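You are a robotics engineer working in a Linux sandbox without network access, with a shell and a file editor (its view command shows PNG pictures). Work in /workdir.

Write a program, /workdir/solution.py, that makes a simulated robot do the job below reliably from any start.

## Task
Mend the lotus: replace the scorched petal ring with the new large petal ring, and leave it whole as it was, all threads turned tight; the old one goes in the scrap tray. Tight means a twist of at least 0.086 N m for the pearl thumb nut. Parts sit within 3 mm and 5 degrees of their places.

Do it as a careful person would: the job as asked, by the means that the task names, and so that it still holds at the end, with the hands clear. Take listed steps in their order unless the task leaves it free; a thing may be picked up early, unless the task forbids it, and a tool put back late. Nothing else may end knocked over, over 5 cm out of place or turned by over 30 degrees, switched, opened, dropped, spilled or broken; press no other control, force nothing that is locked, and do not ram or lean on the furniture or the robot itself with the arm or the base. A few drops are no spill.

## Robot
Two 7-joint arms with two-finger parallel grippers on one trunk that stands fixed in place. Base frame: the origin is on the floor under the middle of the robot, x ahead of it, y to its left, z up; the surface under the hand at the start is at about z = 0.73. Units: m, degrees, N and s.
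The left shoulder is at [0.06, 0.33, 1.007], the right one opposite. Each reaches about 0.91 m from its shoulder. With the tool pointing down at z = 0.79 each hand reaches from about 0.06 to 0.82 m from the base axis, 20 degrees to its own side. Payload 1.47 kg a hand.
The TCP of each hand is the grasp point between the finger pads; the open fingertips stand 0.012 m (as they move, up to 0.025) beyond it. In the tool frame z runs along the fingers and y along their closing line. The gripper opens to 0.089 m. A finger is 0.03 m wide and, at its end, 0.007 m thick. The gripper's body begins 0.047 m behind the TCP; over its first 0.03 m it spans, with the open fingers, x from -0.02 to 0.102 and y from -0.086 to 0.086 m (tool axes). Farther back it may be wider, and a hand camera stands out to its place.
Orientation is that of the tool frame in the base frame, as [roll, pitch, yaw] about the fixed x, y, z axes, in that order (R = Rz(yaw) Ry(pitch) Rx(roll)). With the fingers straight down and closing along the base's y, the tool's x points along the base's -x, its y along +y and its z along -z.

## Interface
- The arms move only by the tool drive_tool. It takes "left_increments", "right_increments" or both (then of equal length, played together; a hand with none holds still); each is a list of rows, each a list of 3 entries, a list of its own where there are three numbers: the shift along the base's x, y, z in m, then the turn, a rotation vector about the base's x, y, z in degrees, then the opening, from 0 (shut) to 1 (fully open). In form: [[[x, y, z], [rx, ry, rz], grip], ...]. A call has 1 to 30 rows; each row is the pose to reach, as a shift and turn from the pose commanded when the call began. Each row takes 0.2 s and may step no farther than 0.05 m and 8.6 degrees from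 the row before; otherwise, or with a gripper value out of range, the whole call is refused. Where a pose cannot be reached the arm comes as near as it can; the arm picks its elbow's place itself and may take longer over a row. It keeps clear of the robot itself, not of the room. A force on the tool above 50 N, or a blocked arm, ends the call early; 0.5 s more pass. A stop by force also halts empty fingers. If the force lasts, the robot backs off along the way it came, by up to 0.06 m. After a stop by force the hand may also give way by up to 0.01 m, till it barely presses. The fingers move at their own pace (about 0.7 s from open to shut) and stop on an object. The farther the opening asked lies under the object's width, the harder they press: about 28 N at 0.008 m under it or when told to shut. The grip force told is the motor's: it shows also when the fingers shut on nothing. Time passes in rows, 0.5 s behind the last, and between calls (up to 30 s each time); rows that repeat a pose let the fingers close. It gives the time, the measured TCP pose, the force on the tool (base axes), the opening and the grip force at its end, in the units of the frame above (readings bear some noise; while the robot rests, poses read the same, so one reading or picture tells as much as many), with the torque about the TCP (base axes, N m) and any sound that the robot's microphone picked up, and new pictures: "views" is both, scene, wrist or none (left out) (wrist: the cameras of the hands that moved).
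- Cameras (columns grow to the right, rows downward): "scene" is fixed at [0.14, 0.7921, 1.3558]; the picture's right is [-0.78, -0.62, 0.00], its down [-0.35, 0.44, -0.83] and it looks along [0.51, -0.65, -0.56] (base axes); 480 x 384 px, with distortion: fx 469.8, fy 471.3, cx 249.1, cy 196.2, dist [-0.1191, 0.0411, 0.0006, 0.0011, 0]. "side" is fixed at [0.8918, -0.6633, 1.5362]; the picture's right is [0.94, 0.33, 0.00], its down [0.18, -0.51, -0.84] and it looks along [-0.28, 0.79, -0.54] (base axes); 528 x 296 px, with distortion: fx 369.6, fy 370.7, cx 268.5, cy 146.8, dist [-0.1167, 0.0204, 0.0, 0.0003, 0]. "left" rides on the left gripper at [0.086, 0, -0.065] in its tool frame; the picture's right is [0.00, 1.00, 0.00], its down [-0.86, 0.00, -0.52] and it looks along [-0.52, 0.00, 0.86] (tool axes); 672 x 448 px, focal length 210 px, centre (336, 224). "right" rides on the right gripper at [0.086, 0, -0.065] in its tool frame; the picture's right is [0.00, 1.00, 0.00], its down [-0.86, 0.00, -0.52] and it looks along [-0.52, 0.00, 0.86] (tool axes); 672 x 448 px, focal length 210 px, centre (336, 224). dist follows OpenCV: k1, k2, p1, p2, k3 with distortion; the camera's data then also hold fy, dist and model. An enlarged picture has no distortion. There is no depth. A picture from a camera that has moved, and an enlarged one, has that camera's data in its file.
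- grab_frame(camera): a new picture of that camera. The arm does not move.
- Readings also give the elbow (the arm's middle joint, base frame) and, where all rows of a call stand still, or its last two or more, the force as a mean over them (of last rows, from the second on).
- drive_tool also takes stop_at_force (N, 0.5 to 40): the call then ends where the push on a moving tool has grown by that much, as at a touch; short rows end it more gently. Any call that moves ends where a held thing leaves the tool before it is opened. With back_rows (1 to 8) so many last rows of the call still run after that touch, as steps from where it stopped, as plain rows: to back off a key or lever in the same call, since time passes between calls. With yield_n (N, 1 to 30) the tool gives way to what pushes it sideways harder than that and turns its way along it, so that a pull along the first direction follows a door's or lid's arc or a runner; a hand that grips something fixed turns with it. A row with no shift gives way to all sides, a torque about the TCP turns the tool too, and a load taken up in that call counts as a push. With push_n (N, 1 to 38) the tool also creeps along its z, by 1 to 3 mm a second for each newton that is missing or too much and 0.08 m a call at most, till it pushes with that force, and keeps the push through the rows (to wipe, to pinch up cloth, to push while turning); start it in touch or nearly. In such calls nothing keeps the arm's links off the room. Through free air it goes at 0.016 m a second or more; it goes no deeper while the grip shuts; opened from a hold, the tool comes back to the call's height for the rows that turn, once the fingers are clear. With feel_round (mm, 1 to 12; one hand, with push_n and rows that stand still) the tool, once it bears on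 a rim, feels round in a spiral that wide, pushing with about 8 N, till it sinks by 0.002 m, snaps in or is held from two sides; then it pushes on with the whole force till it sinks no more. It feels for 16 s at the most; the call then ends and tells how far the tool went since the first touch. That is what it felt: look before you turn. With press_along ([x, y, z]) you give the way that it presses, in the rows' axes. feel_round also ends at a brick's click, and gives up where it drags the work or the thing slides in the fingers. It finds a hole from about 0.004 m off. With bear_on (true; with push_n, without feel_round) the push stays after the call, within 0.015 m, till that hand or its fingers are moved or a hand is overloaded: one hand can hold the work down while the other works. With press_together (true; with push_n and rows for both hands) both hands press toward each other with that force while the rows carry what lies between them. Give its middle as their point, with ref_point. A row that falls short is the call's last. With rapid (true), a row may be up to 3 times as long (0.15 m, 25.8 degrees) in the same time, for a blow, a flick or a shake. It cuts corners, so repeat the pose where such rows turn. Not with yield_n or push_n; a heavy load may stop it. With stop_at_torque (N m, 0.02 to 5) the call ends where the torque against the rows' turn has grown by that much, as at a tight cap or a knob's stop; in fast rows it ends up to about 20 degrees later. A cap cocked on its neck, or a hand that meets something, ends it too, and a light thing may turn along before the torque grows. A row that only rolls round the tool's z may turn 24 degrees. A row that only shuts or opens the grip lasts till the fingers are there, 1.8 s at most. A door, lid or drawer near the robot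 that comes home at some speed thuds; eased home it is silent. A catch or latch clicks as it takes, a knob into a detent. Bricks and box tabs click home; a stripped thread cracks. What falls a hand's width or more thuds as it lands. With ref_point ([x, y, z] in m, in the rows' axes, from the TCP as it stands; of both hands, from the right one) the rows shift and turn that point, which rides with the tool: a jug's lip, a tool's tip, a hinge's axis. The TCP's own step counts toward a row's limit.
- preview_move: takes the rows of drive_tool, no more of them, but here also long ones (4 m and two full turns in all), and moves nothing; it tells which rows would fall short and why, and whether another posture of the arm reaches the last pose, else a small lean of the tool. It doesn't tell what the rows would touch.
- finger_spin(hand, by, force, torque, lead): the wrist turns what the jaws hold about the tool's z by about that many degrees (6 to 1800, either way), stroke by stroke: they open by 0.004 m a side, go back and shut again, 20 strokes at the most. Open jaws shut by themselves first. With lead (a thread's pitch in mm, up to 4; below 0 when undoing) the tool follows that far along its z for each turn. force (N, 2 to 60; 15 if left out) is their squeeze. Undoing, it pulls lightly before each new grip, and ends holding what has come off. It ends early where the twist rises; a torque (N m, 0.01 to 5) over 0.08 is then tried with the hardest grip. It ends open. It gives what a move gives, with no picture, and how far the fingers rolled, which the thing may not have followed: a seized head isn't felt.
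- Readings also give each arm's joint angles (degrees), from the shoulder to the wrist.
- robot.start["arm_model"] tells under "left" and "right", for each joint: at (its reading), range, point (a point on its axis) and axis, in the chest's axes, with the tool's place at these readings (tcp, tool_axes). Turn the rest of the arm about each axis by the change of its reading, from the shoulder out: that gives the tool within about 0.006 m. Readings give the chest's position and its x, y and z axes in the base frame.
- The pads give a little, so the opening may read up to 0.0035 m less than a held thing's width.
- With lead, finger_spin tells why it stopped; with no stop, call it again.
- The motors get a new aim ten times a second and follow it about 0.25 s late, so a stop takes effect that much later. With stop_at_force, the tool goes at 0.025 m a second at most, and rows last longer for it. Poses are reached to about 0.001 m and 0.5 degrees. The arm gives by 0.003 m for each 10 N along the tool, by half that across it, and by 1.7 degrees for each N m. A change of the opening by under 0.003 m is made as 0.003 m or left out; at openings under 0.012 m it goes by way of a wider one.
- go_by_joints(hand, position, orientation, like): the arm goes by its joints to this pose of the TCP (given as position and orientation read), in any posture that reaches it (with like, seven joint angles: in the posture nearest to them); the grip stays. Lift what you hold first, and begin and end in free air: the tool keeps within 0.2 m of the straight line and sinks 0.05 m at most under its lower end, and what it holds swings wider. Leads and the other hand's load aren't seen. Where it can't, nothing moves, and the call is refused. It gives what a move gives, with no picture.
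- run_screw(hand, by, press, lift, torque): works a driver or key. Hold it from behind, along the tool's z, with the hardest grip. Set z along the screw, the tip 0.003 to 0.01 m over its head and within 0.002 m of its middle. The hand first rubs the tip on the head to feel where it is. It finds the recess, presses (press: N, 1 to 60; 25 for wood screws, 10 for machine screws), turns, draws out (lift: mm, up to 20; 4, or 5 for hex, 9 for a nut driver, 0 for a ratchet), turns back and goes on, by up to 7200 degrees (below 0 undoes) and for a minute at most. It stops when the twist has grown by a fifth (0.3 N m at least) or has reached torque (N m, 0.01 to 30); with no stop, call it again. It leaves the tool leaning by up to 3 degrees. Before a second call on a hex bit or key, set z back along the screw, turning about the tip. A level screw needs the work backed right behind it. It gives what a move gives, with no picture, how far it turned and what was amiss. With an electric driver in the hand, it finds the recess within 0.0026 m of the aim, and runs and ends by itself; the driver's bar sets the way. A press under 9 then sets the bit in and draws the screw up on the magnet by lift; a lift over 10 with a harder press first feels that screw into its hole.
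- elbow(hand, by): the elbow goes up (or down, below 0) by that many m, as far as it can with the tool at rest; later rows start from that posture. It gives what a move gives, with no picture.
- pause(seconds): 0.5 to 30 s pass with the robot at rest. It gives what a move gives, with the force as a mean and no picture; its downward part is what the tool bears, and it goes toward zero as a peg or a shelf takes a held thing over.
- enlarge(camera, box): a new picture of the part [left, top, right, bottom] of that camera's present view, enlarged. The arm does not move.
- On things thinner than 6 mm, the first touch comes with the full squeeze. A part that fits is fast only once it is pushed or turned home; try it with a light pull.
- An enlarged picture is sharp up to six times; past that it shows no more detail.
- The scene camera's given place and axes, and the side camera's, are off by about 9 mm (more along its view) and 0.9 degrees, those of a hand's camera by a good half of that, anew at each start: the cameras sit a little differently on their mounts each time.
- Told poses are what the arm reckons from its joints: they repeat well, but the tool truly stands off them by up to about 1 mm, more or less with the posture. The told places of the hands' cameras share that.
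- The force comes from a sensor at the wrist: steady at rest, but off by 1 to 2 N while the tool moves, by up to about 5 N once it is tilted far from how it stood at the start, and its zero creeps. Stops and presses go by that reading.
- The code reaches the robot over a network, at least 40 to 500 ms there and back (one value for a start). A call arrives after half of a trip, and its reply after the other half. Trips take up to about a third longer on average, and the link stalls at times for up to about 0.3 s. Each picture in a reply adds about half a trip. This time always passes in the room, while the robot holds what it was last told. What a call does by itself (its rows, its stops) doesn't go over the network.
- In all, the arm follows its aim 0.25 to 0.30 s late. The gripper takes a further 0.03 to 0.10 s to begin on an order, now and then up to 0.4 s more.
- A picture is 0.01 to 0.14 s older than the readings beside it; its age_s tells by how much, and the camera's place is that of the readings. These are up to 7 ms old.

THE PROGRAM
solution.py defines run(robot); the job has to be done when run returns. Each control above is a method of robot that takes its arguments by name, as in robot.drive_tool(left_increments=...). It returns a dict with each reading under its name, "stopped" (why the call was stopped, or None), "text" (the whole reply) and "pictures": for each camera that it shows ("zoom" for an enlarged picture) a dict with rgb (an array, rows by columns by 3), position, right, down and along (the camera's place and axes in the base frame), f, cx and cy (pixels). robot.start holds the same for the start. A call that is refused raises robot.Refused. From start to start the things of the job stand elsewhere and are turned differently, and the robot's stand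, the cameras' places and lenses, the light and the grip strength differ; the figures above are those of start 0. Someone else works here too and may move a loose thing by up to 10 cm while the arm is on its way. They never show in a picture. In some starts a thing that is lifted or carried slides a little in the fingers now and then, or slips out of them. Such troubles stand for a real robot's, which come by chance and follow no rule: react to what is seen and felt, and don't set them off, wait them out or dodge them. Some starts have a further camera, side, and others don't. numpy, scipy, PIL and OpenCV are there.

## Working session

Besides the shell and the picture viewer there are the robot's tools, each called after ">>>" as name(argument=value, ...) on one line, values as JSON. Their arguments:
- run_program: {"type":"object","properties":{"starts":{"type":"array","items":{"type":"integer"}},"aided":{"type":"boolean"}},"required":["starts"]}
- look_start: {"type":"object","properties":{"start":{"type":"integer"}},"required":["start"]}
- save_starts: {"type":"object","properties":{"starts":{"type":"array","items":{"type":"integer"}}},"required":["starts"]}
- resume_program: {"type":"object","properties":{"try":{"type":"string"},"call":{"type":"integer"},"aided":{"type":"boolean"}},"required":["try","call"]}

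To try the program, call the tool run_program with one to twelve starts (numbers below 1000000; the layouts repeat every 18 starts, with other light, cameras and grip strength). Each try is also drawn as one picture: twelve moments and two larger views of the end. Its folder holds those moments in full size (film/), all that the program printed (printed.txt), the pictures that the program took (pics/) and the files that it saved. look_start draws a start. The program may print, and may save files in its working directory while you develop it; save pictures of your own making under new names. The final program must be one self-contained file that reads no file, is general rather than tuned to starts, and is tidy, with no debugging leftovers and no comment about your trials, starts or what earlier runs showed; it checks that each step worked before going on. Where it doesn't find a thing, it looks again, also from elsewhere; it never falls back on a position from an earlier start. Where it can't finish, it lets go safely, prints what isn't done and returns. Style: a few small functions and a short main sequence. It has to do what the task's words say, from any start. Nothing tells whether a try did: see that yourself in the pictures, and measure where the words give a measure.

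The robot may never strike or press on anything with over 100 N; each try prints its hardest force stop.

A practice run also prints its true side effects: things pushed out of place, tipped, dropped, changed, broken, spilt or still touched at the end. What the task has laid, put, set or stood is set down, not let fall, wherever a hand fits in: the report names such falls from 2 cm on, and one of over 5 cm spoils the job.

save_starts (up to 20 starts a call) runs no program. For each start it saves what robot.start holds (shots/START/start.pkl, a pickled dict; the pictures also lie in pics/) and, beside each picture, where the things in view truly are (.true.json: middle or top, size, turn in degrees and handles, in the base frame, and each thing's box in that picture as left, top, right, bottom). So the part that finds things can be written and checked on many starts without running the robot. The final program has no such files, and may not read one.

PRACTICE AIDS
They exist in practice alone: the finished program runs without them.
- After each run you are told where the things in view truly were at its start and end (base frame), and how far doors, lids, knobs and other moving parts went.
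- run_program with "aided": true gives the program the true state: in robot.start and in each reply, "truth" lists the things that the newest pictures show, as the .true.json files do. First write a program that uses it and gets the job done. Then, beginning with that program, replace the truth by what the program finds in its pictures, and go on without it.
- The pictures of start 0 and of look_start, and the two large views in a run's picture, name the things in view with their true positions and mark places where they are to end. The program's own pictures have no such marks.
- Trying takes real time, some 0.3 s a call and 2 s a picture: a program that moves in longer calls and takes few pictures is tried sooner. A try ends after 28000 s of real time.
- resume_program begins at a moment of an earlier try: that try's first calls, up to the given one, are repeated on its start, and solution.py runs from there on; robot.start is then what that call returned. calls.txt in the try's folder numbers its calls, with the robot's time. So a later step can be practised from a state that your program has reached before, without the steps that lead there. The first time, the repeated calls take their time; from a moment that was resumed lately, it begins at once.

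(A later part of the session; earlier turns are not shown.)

```bash
cd /workdir && ./build.sh final && wc -l solution.py && awk 'length>120' solution.py | wc -l && python -m pyflakes solution.py 2>&1 | head; cat build.sh; sed -n 1,330p solution.py
```

```text
1342 core.py
1342 solution.py
0
python3.13: No module named pyflakes
#!/bin/sh
cd /workdir; cat c_vis.py c_map.py c_job.py > core.py
case "$1" in final) cp core.py solution.py;; *) cat core.py c_dev.py $1 > solution.py;; esac
python -c "import solution" && wc -l core.py
"""Mend the lotus: swap its scorched petal ring for the new one, with the left hand and its camera."""
from collections import namedtuple
from dataclasses import dataclass
from itertools import product

import cv2
import numpy as np
from scipy.interpolate import PchipInterpolator
from scipy.ndimage import maximum_filter1d
from scipy.spatial.transform import Rotation

MM = 0.001
UP, LEVEL, NONE = np.array([[0.0, 0, 1], [1, 1, 0], [0, 0, 0]])
MIDDLE = UP * 0.01      # of a part, from its foot
UNTURNED = Rotation.identity()
SHOULDER = np.array([0.06, 0.33, 1.007])


class Unfinished(Exception):
    """The job cannot go on."""


class Mishap(Exception):
    """A step went wrong, and may be tried again."""


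class Slipped(Mishap):
    """A part has left the fingers."""


# ---------------------------------------------------------------- geometry

@dataclass(frozen=True, eq=False)
class Pose:
    at: np.ndarray
    turn: Rotation

    def __mul__(self, other):
        return Pose(self.place(other.at), self.turn * other.turn)

    def inv(self):
        return Pose(-self.turn.inv().apply(self.at), self.turn.inv())

    def place(self, points):
        return points @ self.turn.as_matrix().T + self.at

    def shifted(self, by):
        return Pose(self.at + by, self.turn)

    def raised_to(self, height):
        return Pose(self.at * LEVEL + UP * height, self.turn)

    def levelled(self, point=NONE):
        """An upright pose with the same yaw, at one of this pose's points."""
        return Pose(self.place(point), about('z', self.yaw))

    def nudged(self, step):
        """The pose shifted (mm) and turned (degrees) by six numbers."""
        return Pose(self.at + step[:3] * MM, Rotation.from_rotvec(step[3:], degrees=True) * self.turn)

    def step_to(self, other):
        """The shift and the turn (degrees) that lead to another pose."""
        return other.at - self.at, (other.turn * self.turn.inv()).as_rotvec(degrees=True)

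    def is_near(self, other):
        shift, turn = self.step_to(other)
        return np.linalg.norm(shift) < 1.5 * MM and np.linalg.norm(turn) < 1

    @property
    def tilt(self):
        return np.degrees(np.arccos(np.clip(self.turn.apply(UP)[2], -1, 1)))

    @property
    def yaw(self):
        x, y, _ = self.turn.apply([0, 1, 0])
        return np.degrees(np.arctan2(-x, y))


def about(axis, degrees):
    return Rotation.from_euler(axis, degrees, degrees=True)


def unit(vectors):
    return vectors / (np.linalg.norm(vectors, axis=-1, keepdims=True) + 1e-12)


def apart(a, b):
    """The level distance between points."""
    return np.linalg.norm(a[..., :2] - b[..., :2], axis=-1)


def wrapped(angle, period):
    return (angle + period / 2) % period - period / 2


# ---------------------------------------------------------------- shapes (mm, from the middle of the foot)

Shape = namedtuple('Shape', 'skin normals lines tangents facing dark')


def polar(r, angle, h):
    r, angle, h = np.broadcast_arrays(r, np.radians(angle), h)
    return np.stack([r * np.cos(angle), r * np.sin(angle), h], -1)


def resample(points, step):
    points = np.array(points, float)
    way = np.r_[0, np.cumsum(np.linalg.norm(np.diff(points, axis=0), axis=1))]
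    count = max(2, round(way[-1] / step))
    return np.stack([np.interp((np.arange(count) + 0.5) / count * way[-1], way, c) for c in points.T], -1)


def surface(grid):
    normals = unit(np.cross(np.gradient(grid, axis=1), np.gradient(grid, axis=0)))
    return grid.reshape(-1, 3), normals.reshape(-1, 3)


def lathe(profile, step=0.45, centre=0.0):
    r, h = resample(profile, step).T[:, :, None]
    return surface(polar(r, np.linspace(0, 360, int(2 * np.pi * r.max() / step)), h) + centre)


def ball(radius, centre):
    return lathe(polar(radius, np.linspace(-60, 88, 20), 0)[:, :2], 0.3, centre)


def line(points, facing=0.0, dark=False):
    return points, unit(np.gradient(points, axis=0)), np.broadcast_to(facing, points.shape), np.full(len(points), dark)


def edge(points, step=0.5):
    return line(resample(points, step))


def circle(r, h, centre=0.0):
    return edge(polar(r, np.arange(0, 361, 3), h) + centre)


def shape(skins, lines):
    """Skins give contours and hide what lies behind them; lines are edges or dark marks."""
    skin, normals = [np.concatenate(c) for c in zip(*skins)] or np.zeros((2, 0, 3))
    points, *rest = [np.concatenate(c) for c in zip(*lines)]
    return Shape(skin * MM, normals, points * MM, *rest)


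def hub():
    return ([lathe([(3.3, 0), (7.6, 0), (7.6, 9), (4.3, 9), (3.3, 8.2), (3.3, 0)])],
            [circle(r, h) for r in (7.6, 4.3) for h in (0, 9)])


def ring_shape(radius):
    skins, lines = hub()
    flare = PchipInterpolator([0.9, 1.5, 3.5, 6.5, 10, 14, 19], [0, 0.177, 0.482, 0.714, 0.883, 0.973, 1])

    def wall(angle, across, h, inset=0.0):
        slope = flare(h, 1) * (radius - 7.5)
        outward = unit(polar(1, angle + 22.5 * across, -slope))
        r = 7.5 + (radius - 7.5) * flare(h) * (1 - 0.055 * across ** 2)
        return polar(r, angle + 22.5 * across, h) - inset * outward, outward

    across, along = np.linspace(-1, 1, int(radius * 1.8) | 1), np.linspace(0, 1, int(radius * 2.8)) ** 1.5
    rim = np.interp(abs(across), [0, 0.25, 0.5, 0.75, 1], [19.5, 17.75, 16.55, 14.95, 12.55])
    for angle in range(0, 360, 45):
        skins.append(surface(wall(angle, across, 0.9 + (rim - 0.9) * along[:, None])[0]))
        lines.append(line(wall(angle, across, rim)[0]))
        for side, (inset, sign) in product((-1, 0, 1), ((0, 1), (0.7, -1))):
            h = 1.3 + (15.3 if side else 16.1) * along[::2]
            vein, outward = wall(angle, side * np.interp(h, [0, 12, 17], [0.544, 0.53, 0.272]), h, inset)
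            lines.append(line(vein, sign * outward, dark=True))
    return shape(skins, lines)


def crown_shape():
    skins, lines = hub()
    path = resample([(7.3, 0, 1.2), (9.5, 0, 2.25), (12.25, 0, 5.8), (13.65, 0, 16.3)], 0.5)
    outward = np.cross([0, 1, 0], unit(np.gradient(path, axis=0)))
    turn = np.linspace(0, 2 * np.pi, 13)[:, None]
    rib = path[:, None] + 0.76 * (outward[:, None] * np.cos(turn) + np.sin(turn) * [0, 1, 0])
    for angle in range(0, 360, 15):
        skins += [surface(rib @ about('z', angle).as_matrix().T), ball(1.36, polar(13.65, angle, 17.3))]
    return shape(skins, lines)


def pod_shape():
    profile = [(3.45, 0), (8.25, 0), (8.25, 7.8), (10.35, 7.8), (10.35, 18), (3.45, 18), (3.45, 0)]
    seeds = [circle(1.04, 18, polar(8.95, angle, 0)) for angle in range(0, 360, 36)]
    return shape([lathe(profile)], [circle(*corner) for corner in profile[:-1]] + seeds)


def nut_shape():
    profile = [(2.6, 0), (7.25, 0), (7.25, 3), (9.55, 3), (9.55, 12.1), (4, 12.1)]
    return shape([lathe(profile), ball(6.26, UP * 15.55)], [circle(7.25, 0), circle(9.4, 3), circle(9.25, 12.1)])


def tray_shape():
    angles = np.arange(0.5, 362, 3)
    corners = polar(40.5 * np.sqrt(2), angles // 90 * 90 + 45, 0)
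    return shape([], [edge(corners + polar(12, angles, 23.5), 1.5)])


def fingers_shape(opening):
    """The straight edges of both fingers in the tool's frame."""
    edges = np.array([
        [(11.5, 0.4, 22.8), (-11.5, 0.4, 22.8)], [(11, 0.4, -15.05), (-11, 0.4, -15.05)],
        [(14.9, 0.4, 20), (14.9, 0.4, -11)], [(-14.9, 0.4, 20), (-14.9, 0.4, -11)],
        [(15, 7.88, 21), (15, 7.88, 7)], [(14.7, 3.3, 23.35), (14.7, 7.3, 23.35)], [(8, 14.5, 8), (8, 14.5, -8)]])
    return shape([], [edge((ends + [0, opening / MM / 2, 0]) * [1, side, 1]) for ends in edges for side in (-1, 1)])


@dataclass(frozen=True, eq=False)
class Thing:
    name: str
    shape: Shape
    radius: float
    period: float           # it looks the same after this turn
    colour: tuple           # greenness, warmth and lightness beside the table's
    seat: float = 0.0       # height of its foot on the stem, from the tight nut's foot
    width: float = 0.0      # between the fingers
    bite: float = 0.0       # height of the fingertips over its foot
    belt: float = 0.0       # height of its widest band
    lies: tuple = ()        # the tilts at which it rests on its side
    flat: float = 0.0       # turn of the hand that gives each finger two petals


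def ring(name, radius, colour, seat, width, bite):
    return Thing(f'{name} petal ring', ring_shape(radius / MM), radius, 45, colour, seat, width, bite, 0.016, flat=22.5)


GOLD, COPPER, JADE, PEARL = (0.17, 1.0, -0.4), (-0.18, 1.15, -0.45), (0.25, 0.03, -0.2), (0.05, 0.6, 0.1)
NUT = Thing('pearl thumb nut', nut_shape(), 0.0095, 360, PEARL, 0.0, 0.0186, 0.004, 0.008, (46, 90, 121))
POD = Thing('seed pod', pod_shape(), 0.0104, 36, JADE, -0.018, 0.020, 0.0105, 0.013, (72, 90))
CROWN = Thing('stamen crown', crown_shape(), 0.015, 15, GOLD, -0.027, 0.0283, 0.0115, 0.013, (50, 87))
SMALL = ring('small', 0.01875, COPPER, -0.036, 0.0352, 0.0115)
SILVER = ring('silver', 0.02385, (-0.13, 0.1, 0.2), -0.045, 0.0448, 0.0115)
NEW = ring('new', 0.0289, COPPER, -0.054, 0.0544, 0.008)
OLD = ring('scorched', 0.0289, (-0.17, 0.17, -1.15), -0.054, 0.0544, 0.008)
TRAY = Thing('scrap tray', tray_shape(), 0.055, 90, (-0.13, 0.12, 0.1))


# ---------------------------------------------------------------- fitting shapes to pictures

class View:
    """A picture with its camera; the hand fills its rows from the horizon on."""

    def __init__(self, picture, correction, nearest=NONE):
        self.rgb, self.f = picture['rgb'], picture['f']
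        self.size = np.array(self.rgb.shape[1::-1])
        self.centre = np.array([picture['cx'], picture['cy']]) - 0.5
        axes = np.array([picture['right'], picture['down'], picture['along']]).T
        self.camera = Pose(np.array(picture['position'], float), Rotation.from_matrix(axes)) * correction
        self.tone = cv2.GaussianBlur(np.sqrt(self.rgb.astype(np.float32) + 4), (0, 0), 1.0)
        self.horizon = self.project(nearest)[1]

    def project(self, points):
        seen = (points - self.camera.at) @ self.camera.turn.as_matrix()
        return self.centre + self.f * seen[..., :2] / np.maximum(seen[..., 2:], MM)

    def scale(self, point):
        """Pixels to the millimetre at a point."""
        return self.f * MM / max(0.03, self.camera.inv().place(point)[2])

    def meet(self, pixel, height):
        ray = self.camera.turn.apply(np.r_[(pixel - self.centre) / self.f, 1])
        return self.camera.at + ray * (height - self.camera.at[2]) / ray[2]

    def shows(self, pixels):
        return ((pixels > 2) & (pixels < self.size - 3)).all(-1)


def sample(image, pixels):
    return cv2.remap(image, pixels.astype(np.float32), None, cv2.INTER_LINEAR, borderMode=cv2.BORDER_REPLICATE)


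def unhidden(eye, points, skin):
    """Which points the skin leaves in sight, by a coarse depth picture."""
    if not len(skin):
        return np.ones(len(points), bool)
    rays = np.r_[points, skin] - eye
    depth = np.linalg.norm(rays, axis=1)
    sideways = np.linalg.svd(eye[None])[2][1:]
    cells = (rays @ sideways.T * (np.linalg.norm(eye) / depth / (0.6 * MM))[:, None] // 1).astype(int)
    cells -= cells.min(0) - 3
    nearest = np.full(cells.max(0) + 4, 9, np.float32)
    np.minimum.at(nearest, tuple(cells[len(points):].T), depth[len(points):].astype(np.float32))
    nearest = cv2.dilate(cv2.erode(nearest, np.ones((3, 3))), np.ones((5, 5)))
    return depth[:len(points)] < nearest[tuple(cells[:len(points)].T)] + 1.2 * MM


def outline(view, shape, pose):
    """What a view shows of a shape: points on it, their pixels, the normals there, and which are dark marks."""
    eye = pose.inv().place(view.camera.at)
    slant = np.einsum('ij,ij->i', unit(eye - shape.skin), shape.normals)
    limb = np.flatnonzero(slant[:-1] * slant[1:] < 0)
    limb += abs(slant[limb + 1]) < abs(slant[limb])
    limb = limb[abs(slant[limb]) < 0.3]
    front = np.sum(unit(eye - shape.lines) * shape.facing, 1) >= 0.2 * shape.dark
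    points = np.r_[shape.skin[limb], shape.lines[front]]
    tangents = np.r_[unit(np.cross(eye - shape.skin[limb], shape.normals[limb])), shape.tangents[front]]
    dark = np.r_[np.zeros(len(limb), bool), shape.dark[front]]
    keep = unhidden(eye, points, shape.skin)
    pixels = view.project(pose.place(points[keep]))
    along = unit(view.project(pose.place(points[keep] + tangents[keep] * 0.1 * MM)) - pixels)
    return points[keep], pixels, along[:, ::-1] * [-1, 1], dark[keep]


def grain(view, shrink, faint):
    """The direction of the picture's edges as a doubled angle, weighted by how clear they are."""
    tone = cv2.resize(view.tone, None, fx=shrink, fy=shrink, interpolation=cv2.INTER_AREA)
    gx, gy = cv2.Scharr(tone, -1, 1, 0) / 32, cv2.Scharr(tone, -1, 0, 1) / 32
    xx, yy, xy = (cv2.GaussianBlur(a.sum(2), (0, 0), 0.7) for a in (gx * gx, gy * gy, gx * gy))
    return np.dstack([xx - yy, 2 * xy]) / (xx + yy + faint)[..., None]


def slide(view, shape, poses, reach, cell=0.5, faint=0.03):
    """Slide each pose over the picture to where its outline lies best; give (score, pose), best first."""
    if not poses:
        return []
    scale = view.scale(poses[0].at)
    shrink = min(1.0, 1 / (scale * cell))
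    n = int(reach / MM * scale * shrink) + 1
    field = np.pad(grain(view, shrink, faint), [(2 * n, 2 * n), (2 * n, 2 * n), (0, 0)])
    found = []
    for pose in poses:
        _, pixels, normals, _ = outline(view, shape, pose)
        cells = np.round((pixels + 0.5) * shrink - 0.5).astype(int) + n
        inside = ((cells >= 0) & (cells < np.array(field.shape[1::-1]) - 2 * n)).all(1)
        if inside.mean() > 0.5:
            low, high = cells[inside].min(0), cells[inside].max(0) + 1
            x, y = normals[inside].T
            stamp = np.zeros((*(high - low)[::-1], 2), np.float32)
```

```bash
cd /workdir && sed -n 330,800p solution.py
```

```text
            stamp = np.zeros((*(high - low)[::-1], 2), np.float32)
            np.add.at(stamp, tuple((cells[inside] - low).T[::-1]), np.c_[x * x - y * y, 2 * x * y] / len(cells))
            window = field[low[1]:high[1] + 2 * n, low[0]:high[0] + 2 * n]
            _, score, _, spot = cv2.minMaxLoc(cv2.matchTemplate(window, stamp, cv2.TM_CCORR))
            at = view.meet(view.project(pose.at) + (np.array(spot) - n) / shrink, pose.at[2])
            found.append((score, Pose(at, pose.turn)))
    return sorted(found, key=lambda match: -match[0])


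def nearest_edges(view, pixels, normals, dark, reach):
    """How far along its normal the next clear edge or dark mark lies from each pixel, and how clear it is."""
    steps = np.arange(-reach - 2, reach + 2.1, 0.5)
    cut = sample(view.tone, pixels[:, None] + normals[:, None] * steps[:, None])
    slope = np.linalg.norm(cut[:, 5:-3] - cut[:, 3:-5], axis=2)
    dip = np.maximum(0, (cut[:, 8:] + cut[:, :-8] - 2 * cut[:, 4:-4]).mean(2))
    clear, steps = np.where(dark[:, None], dip / 2, slope), steps[4:-4]
    peaks = clear[:, 1:-1] * (clear[:, 1:-1] >= np.maximum(clear[:, 2:], clear[:, :-2]))
    rows, k = np.arange(len(pixels)), np.argmax(np.sqrt(peaks) * np.exp(-(steps[1:-1] / reach) ** 2), 1)
    a, b, c = (clear[rows, k + d] for d in range(3))
    offset = steps[k + 1] + np.clip(0.25 * (a - c) / (a - 2 * b + c - 1e-9), -0.25, 0.25)
    return offset, view.shows(pixels) * peaks[rows, k] ** 2 / (peaks[rows, k] ** 2 + 0.03)


def refine(view, shape, pose, spread):
    """Pull a pose onto the edges; spread says how far (mm, degrees) it may be off. Gives (score, pose)."""
    step, prior = np.zeros(6), 1 / np.square(spread)
    scale = view.scale(pose.at)
    for reach in (1.2, 1.0, 0.8, 0.6, 0.45, 0.3, 0.3):
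        points, pixels, normals, dark = outline(view, shape, pose.nudged(step))
        gaps, clear = nearest_edges(view, pixels, normals, dark, max(2, round(reach * scale)))
        shifts = [view.project(pose.nudged(step + 0.1 * way).place(points)) - pixels for way in np.eye(6)]
        effect, gaps, change = np.sum(np.array(shifts) * normals, 2).T * 10 / scale, gaps / scale, np.zeros(6)
        for _ in range(4):
            weighted = effect.T * 10 * clear / (1 + ((gaps - effect @ change) / (reach / 3)) ** 2) ** 2
            change = np.linalg.solve(weighted @ effect + np.diag(prior), weighted @ gaps - prior * step)
        step += change
    return np.mean(clear * np.exp(-((gaps - effect @ change) / 0.17) ** 2)), pose.nudged(step)


def fit(view, shape, poses, reach, spread):
    """The best (score, pose) of a shape near any of some guesses."""
    rough = [pose for _, pose in slide(view, shape, poses, reach)[:5]]
    matches = [refine(view, shape, pose, spread) for _, pose in slide(view, shape, rough, 2 * MM)[:4]]
    return max(matches, key=lambda match: match[0], default=(0, None))


def resting(thing, at, turn):
    """The pose of a thing that rests, turned so, on a level surface with its middle over a point."""
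    middle = turn.apply(MIDDLE) * LEVEL
    return Pose(at - middle - UP * min(turn.apply(thing.shape.skin)[:, 2], default=0), turn)


def standing(thing, tilt=0):
    """The turns that an upright or upturned thing may have."""
    step = min(10, 0.08 / thing.radius + 1) if thing.period < 360 else 360
    return [about('z', yaw) * about('y', tilt) for yaw in np.arange(0, thing.period, step)]


def toppled(thing):
    """The turns that a fallen part may have."""
    rolls = np.arange(3) * thing.period / 3 if thing.period < 360 else [0]
    return standing(thing, 180) + [about('z', yaw) * about('y', tilt) * about('z', roll)
                                   for yaw, tilt, roll in product(range(0, 360, 8), thing.lies, rolls)]


def leaning(pose):
    """Poses near a resting one, for a part that leans on something."""
    middle = pose.place(MIDDLE)
    return [Pose(middle + UP * tilt * 0.35 * MM, Rotation.from_rotvec(polar(tilt, way, 0), degrees=True))
            * pose.shifted(-middle) for tilt in (8, 16) for way in range(0, 360, 30)]


# ---------------------------------------------------------------- the table, by its colours

TABLE = 0.73
CELL = 0.002
UNSEEN, TAKEN, MAT, BARE = range(4)


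def colours(rgb):
    """Greenness, warmth and lightness; a shadow changes the first two only a little."""
    red, green, blue = np.log(rgb.astype(np.float32) + 6).transpose(2, 0, 1)
    return np.dstack([green - (red + blue) / 2, red - blue, (red + green + blue) / 3])


def blurred(image, size):
    return cv2.GaussianBlur(image.astype(np.float32), (0, 0), size / CELL)


def distance_to(mask):
    return cv2.distanceTransform((~mask).astype(np.uint8), cv2.DIST_L2, 5) * CELL


class Table:
    """A map of what the camera has seen on the table."""

    def __init__(self):
        self.cells = np.mgrid[0.1:1.0:CELL, -0.3:0.7:CELL, 0:1].reshape(3, 450, 500).transpose(1, 2, 0) + UP * TABLE
        self.kind = np.full(self.cells.shape[:2], UNSEEN)
        self.large = np.zeros(self.kind.shape, bool)    # such as the floor, or the leaflet and the wall, which are tall
        self.to_tall = np.ones(self.kind.shape)
        self.colour = np.zeros(3)

    def from_above(self, view, height):
        """The colours and the kinds of ground that a view shows at a height over each cell."""
        pixels = view.project(self.cells + UP * height)
        seen = view.shows(pixels) & (pixels[..., 1] < view.horizon)
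        colour = sample(colours(cv2.GaussianBlur(view.rgb, (0, 0), 1.2)), pixels)
        greenest = np.percentile(colour[seen][:, 0], 85)
        self.colour = np.median(colour[seen & (abs(colour[..., 0] - greenest) < 0.04)], 0)
        green, warm, light = (colour - self.colour).transpose(2, 0, 1)
        gleam = cv2.morphologyEx(np.float32(light), cv2.MORPH_TOPHAT, np.ones((15, 15)))
        bare = (green > -0.065) & (green < 0.12) & (abs(warm) < 0.35) & (gleam < 0.22)
        mat = (green < -0.1) & (warm < 0.05 + 1.2 * (green + 0.1)) & (abs(light + 0.2) < 0.7)
        ground = cv2.morphologyEx(np.uint8(bare | mat), cv2.MORPH_CLOSE, np.ones((4, 4))) > 0
        kind = np.select([~seen, ~ground, cv2.medianBlur(np.uint8(bare), 5) > 0], [UNSEEN, TAKEN, BARE], MAT)
        return colour - self.colour, kind

    def update(self, view):
        _, kind = self.from_above(view, 0)
        self.kind = np.where(kind == UNSEEN, self.kind, kind)
        self.large = (self.kind == TAKEN) & (distance_to(distance_to(self.kind > TAKEN) > 0.08) < 0.085)
        self.to_tall = distance_to(self.large & (self.cells[..., 0] > 0.35))

    def to_things(self, but, pose):
        """For each cell, the distance to the next thing, but for one at some pose."""
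        ignored = apart(self.cells, pose.place(MIDDLE)) < 1.3 * but.radius + 0.012 if but else False
        return distance_to((self.kind == TAKEN) & np.logical_not(ignored))

    def likely(self, view, colour, radius, height, near=None):
        """Places that show a patch of some colour and size, the likeliest first."""
        shown, kind = self.from_above(view, height)
        like = np.exp(-np.sum(((blurred(shown, 0.003) - colour) / [0.25, 0.6, 1.2]) ** 2, 2)) * (kind == TAKEN)
        score = blurred(like, 0.55 * radius) - blurred(np.maximum(like, 0.25 * (kind == TAKEN)), 1.6 * radius)
        score *= (apart(self.cells, SHOULDER) < 0.85) * ~self.large
        if near is not None:
            score *= np.exp(-apart(self.cells, near) / 0.3)
        return self.peaks(score, radius + 0.012, 0.04)

    def peaks(self, score, spacing, least):
        """Up to six places with the highest scores, some way apart."""
        places = []
        while len(places) < 6 and score.max() > least:
            places.append(self.cells[np.unravel_index(score.argmax(), score.shape)])
            score = score * (apart(self.cells, places[-1]) > spacing)
        return places

    def under(self, values, points):
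        index = np.clip((points[..., :2] - self.cells[0, 0, :2]) // CELL, 0, np.array(values.shape) - 1).astype(int)
        return values[index[..., 0], index[..., 1]]


# ---------------------------------------------------------------- the hand and its camera

OPEN = 0.0887
LOW_LEAN, HIGH_LEAN = -60, 20
EASY_TWIST = 35


def down(yaw, lean=0.0):
    """The hand pointing down; a positive lean lowers its camera's side."""
    return about('z', yaw) * about('y', 180 - lean)


def heading(at):
    return np.degrees(np.arctan2(at[1] - SHOULDER[1], at[0] - SHOULDER[0]))


def twist(pose):
    """The hand's yaw from the arm's heading; the wrist allows 15 to 345 degrees."""
    return (pose.yaw - heading(pose.at)) % 360


def overhead(x, y, z, twisted=EASY_TWIST):
    at = np.array([x, y, z])
    return Pose(at, down(heading(at) + twisted))


def pointing(at, turn, distance):
    """The pose that points the fingers at a point from some distance."""
    return Pose(at - turn.apply(UP * distance), turn)


def to_wrist(pose):
    return pose.place(-0.247 * UP) - SHOULDER


def within_reach(pose):
    """The pose, drawn toward the shoulder if the wrist would be too far from it."""
    wrist = to_wrist(pose)
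    beyond = np.hypot(*wrist[:2]) - 0.076 - np.sqrt(max(0, 0.632 ** 2 - wrist[2] ** 2))
    return pose.shifted(-unit(wrist * LEVEL) * max(0, beyond))


def route(start, end, step=0.035):
    """Poses a row apart that lead from one pose to another, turning the wrist the way that it can go."""
    swing = twist(end) + heading(end.at) - twist(start) - heading(start.at)
    tip = (about('z', -swing) * end.turn * start.turn.inv()).as_rotvec(degrees=True)
    count = int(np.linalg.norm(end.at - start.at) / step + (abs(swing) + np.linalg.norm(tip)) / 8) + 1
    for share in np.arange(1, count + 1) / count:
        turn = about('z', share * swing) * Rotation.from_rotvec(share * tip, degrees=True) * start.turn
        yield within_reach(Pose(start.at + share * (end.at - start.at), turn))


def tour(stops, step=0.035):
    """The routes from each of some poses to the next."""
    return [pose for start, end in zip(stops, stops[1:]) for pose in route(start, end, step)]


def finger_length(opening):
    lengths = [24.6, 25.3, 25, 24.3, 23.3, 21.8, 18.8, 12.5]
    return np.interp(opening / MM, [0, 19, 28, 38, 48, 58, 70, 89], lengths) * MM


def hand_points(opening):
    """Points all over the fingers, body, wrist and camera, in the tool's frame."""
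    half, tip = opening / 2 / MM, finger_length(opening) / MM
    flank = [(12, half + 8, tip), (15, half + 8, tip - 3), (15, half + 15, 0), (20, half + 45, -30),
             (40, 55, -55), (45, 45, -100), (45, 45, -280)]
    ribs = flank, np.multiply(flank, [-1, 1, 1]), [(40, 18, -47), (105, 18, -47), (105, 18, -90)]
    points = np.concatenate([np.r_[rib, resample(rib, 15)] for rib in ribs]) * MM
    return np.concatenate([points * [1, across, 1] for across in np.linspace(-1, 1, 5)])


class Hand:
    """A hand, with the part that it holds (load) and that part's pose in the tool's frame (hold)."""

    def __init__(self, robot, side):
        self.robot, self.side, self.load, self.hold = robot, side, None, None
        self.last = {}          # where things were last held or seen
        self.dropped = set()    # parts that slipped and have not been set down since
        self.adopt(robot.start)

    def adopt(self, reply):
        self.reply = reply
        self.aim = self.pose
        if not self.load:
            self.opening = min(OPEN, self.read('grip_width'))

    def read(self, name):
        return np.array(self.reply[f'{self.side}_{name}'], float)

    @property
    def pose(self):
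        return Pose(self.read('position'), Rotation.from_euler('xyz', self.read('orientation'), degrees=True))

    @property
    def force(self):
        return self.read('ft_force')

    def holds(self, part):
        return self.read('finger_force') > 8 and abs(self.read('grip_width') - part.width) < 5 * MM

    def play(self, rows, trust=0.0, **options):
        """Play rows of shift, turn and opening, and tell whether they ran out; trust weighs the pose read then."""
        increments = [[shift.tolist(), turn.tolist(), float(min(1, opening / OPEN))] for shift, turn, opening in rows]
        self.reply = self.robot.drive_tool(**{f'{self.side}_increments': increments}, views='none', **options)
        shift, turn, self.opening = rows[-1]
        aim = self.aim.nudged(np.r_[shift / MM, turn])
        off, askew = aim.step_to(self.pose)
        arrived = not self.reply['stopped'] and np.linalg.norm(off) < 6 * MM and np.linalg.norm(askew) < 6
        self.aim = aim.nudged(np.r_[off / MM, askew] * trust) if arrived else self.pose
        if self.load:
            self.check_load()
        return arrived

    def check_load(self):
        part = self.load
        self.last[part] = self.pose * self.hold
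        if not self.holds(part):
            self.load = None
            self.dropped.add(part)
            raise Slipped(f'the {part.name} slipped out of the fingers')

    def follow(self, poses, trust=0.3, **options):
        return self.play([(*self.aim.step_to(pose), self.opening) for pose in poses], trust, **options)

    def go(self, goal, step=0.035, **options):
        """Move to a pose nearby, and tell whether it was reached."""
        return self.follow(route(self.aim, goal, step), **options)

    def move(self, *stops):
        """Move through some poses in free air."""
        poses = tour((self.aim,) + stops)
        for first in range(0, len(poses), 18):
            if len(stops) > 1:
                self.mind_elbow()
            if not self.follow(poses[first:first + 18]):
                raise Mishap('the hand was held up on its way')

    def mind_elbow(self):
        """Raise the elbow if it has wandered to one side."""
        if abs((self.read('elbow') - SHOULDER) @ unit(np.cross(to_wrist(self.pose), UP))) > 0.06:
            self.reply = self.robot.elbow(hand=self.side, by=0.25)

    def shift(self, by, **options):
        return self.go(self.aim.shifted(by), trust=0, **options)

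    def grip(self, opening):
        if abs(opening - self.opening) > MM:
            self.play([(NONE, NONE, opening)] * 2)

    def release(self):
        part, self.load = self.load, None
        self.dropped.discard(part)
        self.grip(part.width + 0.012)


class Camera:
    """The camera on a hand."""

    def __init__(self, hand):
        self.hand, self.correction = hand, Pose(NONE, UNTURNED)
        self.lens = View(hand.reply['pictures'][hand.side], self.correction)
        self.lens.camera = hand.pose.inv() * self.lens.camera

    def wide(self):
        hand = self.hand
        nearest = hand.pose.place(np.array([0.035, 0, 0.04] if hand.load else [0.02, 0, 0.026]))
        return View(hand.robot.grab_frame(camera=hand.side)['pictures'][hand.side], self.correction, nearest)

    def close(self, point, radius):
        """An enlarged view of what lies round a point."""
        point = self.hand.pose.inv().place(point)
        half = int(np.clip(self.lens.scale(point) * radius / MM, 38, 220)) // 2 * np.array([3, 2])
        middle = np.clip(self.lens.project(point), half, self.lens.size - half).astype(int)
        reply = self.hand.robot.enlarge(camera=self.hand.side, box=np.r_[middle - half, middle + half].tolist())
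        return View(reply['pictures']['zoom'], self.correction)

    def calibrate(self):
        """Find how the camera sits on its mount from where it shows the fingers; tell whether that worked."""
        self.hand.grip(0.04)
        tool = self.hand.pose
        view = self.close(tool.at, 0.033)
        guesses = [tool.shifted(view.camera.turn.apply(np.array(offset) * MM))
                   for offset in product((-8, 0, 8), (-8, 0, 8), range(-20, 21, 3))]
        score, seen = fit(view, fingers_shape(self.hand.read('grip_width')), guesses, 0.006, [9, 9, 9, 1, 1, 1])
        if score > 0.6:
            self.correction = view.camera.inv() * tool * seen.inv() * view.camera
            self.lens.camera = self.lens.camera * self.correction
        return score > 0.6


# ---------------------------------------------------------------- getting about

CARRY = TABLE + 0.19
NUT_FOOT = TABLE + 0.11
STEM_TIP = NUT_FOOT + 0.008
OVER_LOTUS = NUT_FOOT + 0.053
LOTUS_OUTLINE = [(0.057, 0.02), (0.04, 0.045), (0.03, 0.1), (0.01, 0.13)]       # radius and height
USUAL_POSTURE = [17, -5, 0, 100, 0, 85, -155]
LOOKOUTS = [overhead(0.52, 0.2, 1.08, 22), overhead(0.64, 0.17, 1.04, 22), overhead(0.38, 0.12, 1.0),
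            overhead(0.6, 0.1, 0.98, 180), overhead(0.55, -0.05, 1.0), overhead(0.52, 0.33, 1.0),
            overhead(0.4, -0.05, 0.98, 90), overhead(0.42, 0.3, 0.98, 300)]


class Bench:
    """The working hand, its camera, and what is known of the things on the table."""

    def __init__(self, robot):
        self.hand = Hand(robot, 'left')
        self.camera, self.table, self.last = Camera(self.hand), Table(), self.hand.last
        self.stem = None        # the tight nut's foot
        self.seats = {}         # where the parts belong on the stem
        self.failures = []      # poses of the hand at which something went wrong
        self.misses = 0         # failed tries in a row at picking a part up
        self.strokes = 0        # that it took to get the nut off
        self.tight = False


def clearance(bench, points, but=None):
    """How far points keep from the lotus, the tray's wall and the loose parts but one."""
    height, gaps = points[..., 2] - TABLE, []
    for radius, top in LOTUS_OUTLINE:
        gaps.append(np.maximum(apart(points, bench.stem) - radius, height - top))
    for thing, pose in bench.last.items():
        if thing is TRAY:
            gaps.append(np.maximum(abs(off_middle(pose, points) - 0.05) - 0.003, height - 0.024))
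        elif thing is not but:
            gaps.append(np.maximum(apart(points, pose.place(MIDDLE)) - thing.radius, height - 0.022))
    return np.min(gaps, 0)


def off_middle(tray, points):
    return abs(tray.inv().place(points)[..., :2]).max(-1)


def straddles_tray(bench, points):
    """Whether some points lie on both sides of the tray's wall."""
    low = points[points[:, 2] < TABLE + 0.024]
    return TRAY in bench.last and len(set(off_middle(bench.last[TRAY], low) < 0.05)) > 1


def awkwardness(pose, favourite=EASY_TWIST):
    """A penalty for a pose that the arm reaches badly, or with its wrist low and out toward the furniture."""
    turned, wrist, steep = twist(pose), to_wrist(pose), pose.tilt < 147
    least, most, nearest = (65, 125, 0.48) if steep else (15, 345, 0.38)
    strain = 4 * apart(within_reach(pose).at, pose.at) + max(0, nearest - np.linalg.norm(wrist))
    strain += 3 * steep * max(0, wrist[1])
    return 0.1 * abs(turned - favourite) + 1000 * (not least < turned < most) + strain / MM


def likeness(pose, other):
    shift, turn = pose.step_to(other)
    return max(0, 1 - np.linalg.norm(turn) / 40) * (np.linalg.norm(shift) < 0.07)


def kept_over(pose, points, floor):
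    """The pose, raised if some of its points would lie under a floor."""
    return pose.shifted(UP * (floor - pose.place(points)[:, 2].min(initial=floor)))


def roomiest(bench, options, opening, part=None, favourite=EASY_TWIST, ignored=None):
    """Of (penalty, pose) options for the hand, the pose that best keeps it clear of all but a part."""
    table, hull, ignored = bench.table, hand_points(opening), ignored or part
    to_things = table.to_things(ignored, bench.last.get(ignored))
    least, best = np.inf, None
    for penalty, pose in sorted(options, key=lambda option: option[0]):
        if penalty < least:
            raised = kept_over(pose, hull, TABLE)
            points = raised.place(hull)
            gaps = np.min([np.maximum(table.under(to_things, points), 0.5 * (points[:, 2] - TABLE - 0.026)),
                           table.under(table.to_tall, points), clearance(bench, points, part)], 0) / MM
            penalty += 2 * max(0, 20 - gaps.min()) + 10 * np.maximum(0, 6 - gaps).sum()
            penalty += 5000 * straddles_tray(bench, points)
            penalty += 4 * (raised.at - pose.at)[2] / MM + awkwardness(raised, favourite)
            penalty += 150 * sum(likeness(raised, failure) for failure in bench.failures[-12:])
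            least, best = (penalty, raised) if penalty < least else (least, best)
    return best


def lowered(bench, poses):
    """The poses of a way, each as low as the hand and its part can pass over what stands on the table."""
    hand, table = bench.hand, bench.table
    hull = np.r_[hand_points(hand.opening), hand.hold.place(hand.load.shape.skin[::37])]
    points = np.array([pose.place(hull) for pose in poses])
    to_clutter = distance_to((table.kind == TAKEN) & (clearance(bench, table.cells) > 0.025))
    tops = [top * (apart(points, bench.stem) < radius + 0.02) for radius, top in LOTUS_OUTLINE]
    tops += [top * (table.under(gaps, points) < 0.02) for gaps, top in ((to_clutter, 0.06), (table.to_tall, 0.3))]
    spare = (points[..., 2] - TABLE - np.max(tops, 0, initial=0.024) - 0.01).min(1).clip(0)
    heights = maximum_filter1d([pose.at[2] for pose in poses] - spare, 3)
    return [pose.raised_to(height) for pose, height in zip(poses, heights)]


def travel(bench, goal):
    """Go to a pose over all things, low and slowly with a part, and turn the wrist at the roomier end of the way."""
    hand, start = bench.hand, bench.hand.aim
    height = OVER_LOTUS if apart(start.at, goal.at) < 0.01 and not hand.load else CARRY
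    ends = [within_reach(pose.raised_to(max(height, pose.at[2]))) for pose in (start, goal)]
    roomy = max(ends, key=lambda pose: bench.table.under(bench.table.to_tall, pose.at)).at
    stops = [ends[0], *[overhead(*roomy, twist(pose)) for pose in ends], ends[1]]
    if hand.load and min(start.tilt, goal.tilt) > 155:
        stops = lowered(bench, stops[:1] + tour(stops, 0.015))
    hand.move(*[stop for last, stop in zip([start] + stops, stops) if not stop.is_near(last)], goal)


def go_home(hand):
    """Rise, and go to the first lookout in the arm's usual posture."""
    home = LOOKOUTS[0]
    hand.go(hand.aim.raised_to(max(home.at[2], hand.aim.at[2])))
    hand.adopt(hand.robot.go_by_joints(hand=hand.side, position=home.at.tolist(), like=USUAL_POSTURE,
                                       orientation=home.turn.as_euler('xyz', degrees=True).tolist()))


def vantage(bench, at):
    """A pose that points the hand, and with it the camera, at a place on the table."""
    place = at * LEVEL + UP * TABLE
    options = [(lean, pointing(place, down(yaw, lean), (CARRY - TABLE) / np.cos(np.radians(lean))))
               for yaw in range(0, 360, 15) for lean in (0, 10, 20, 30)]
    return roomiest(bench, options, bench.hand.opening)
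```

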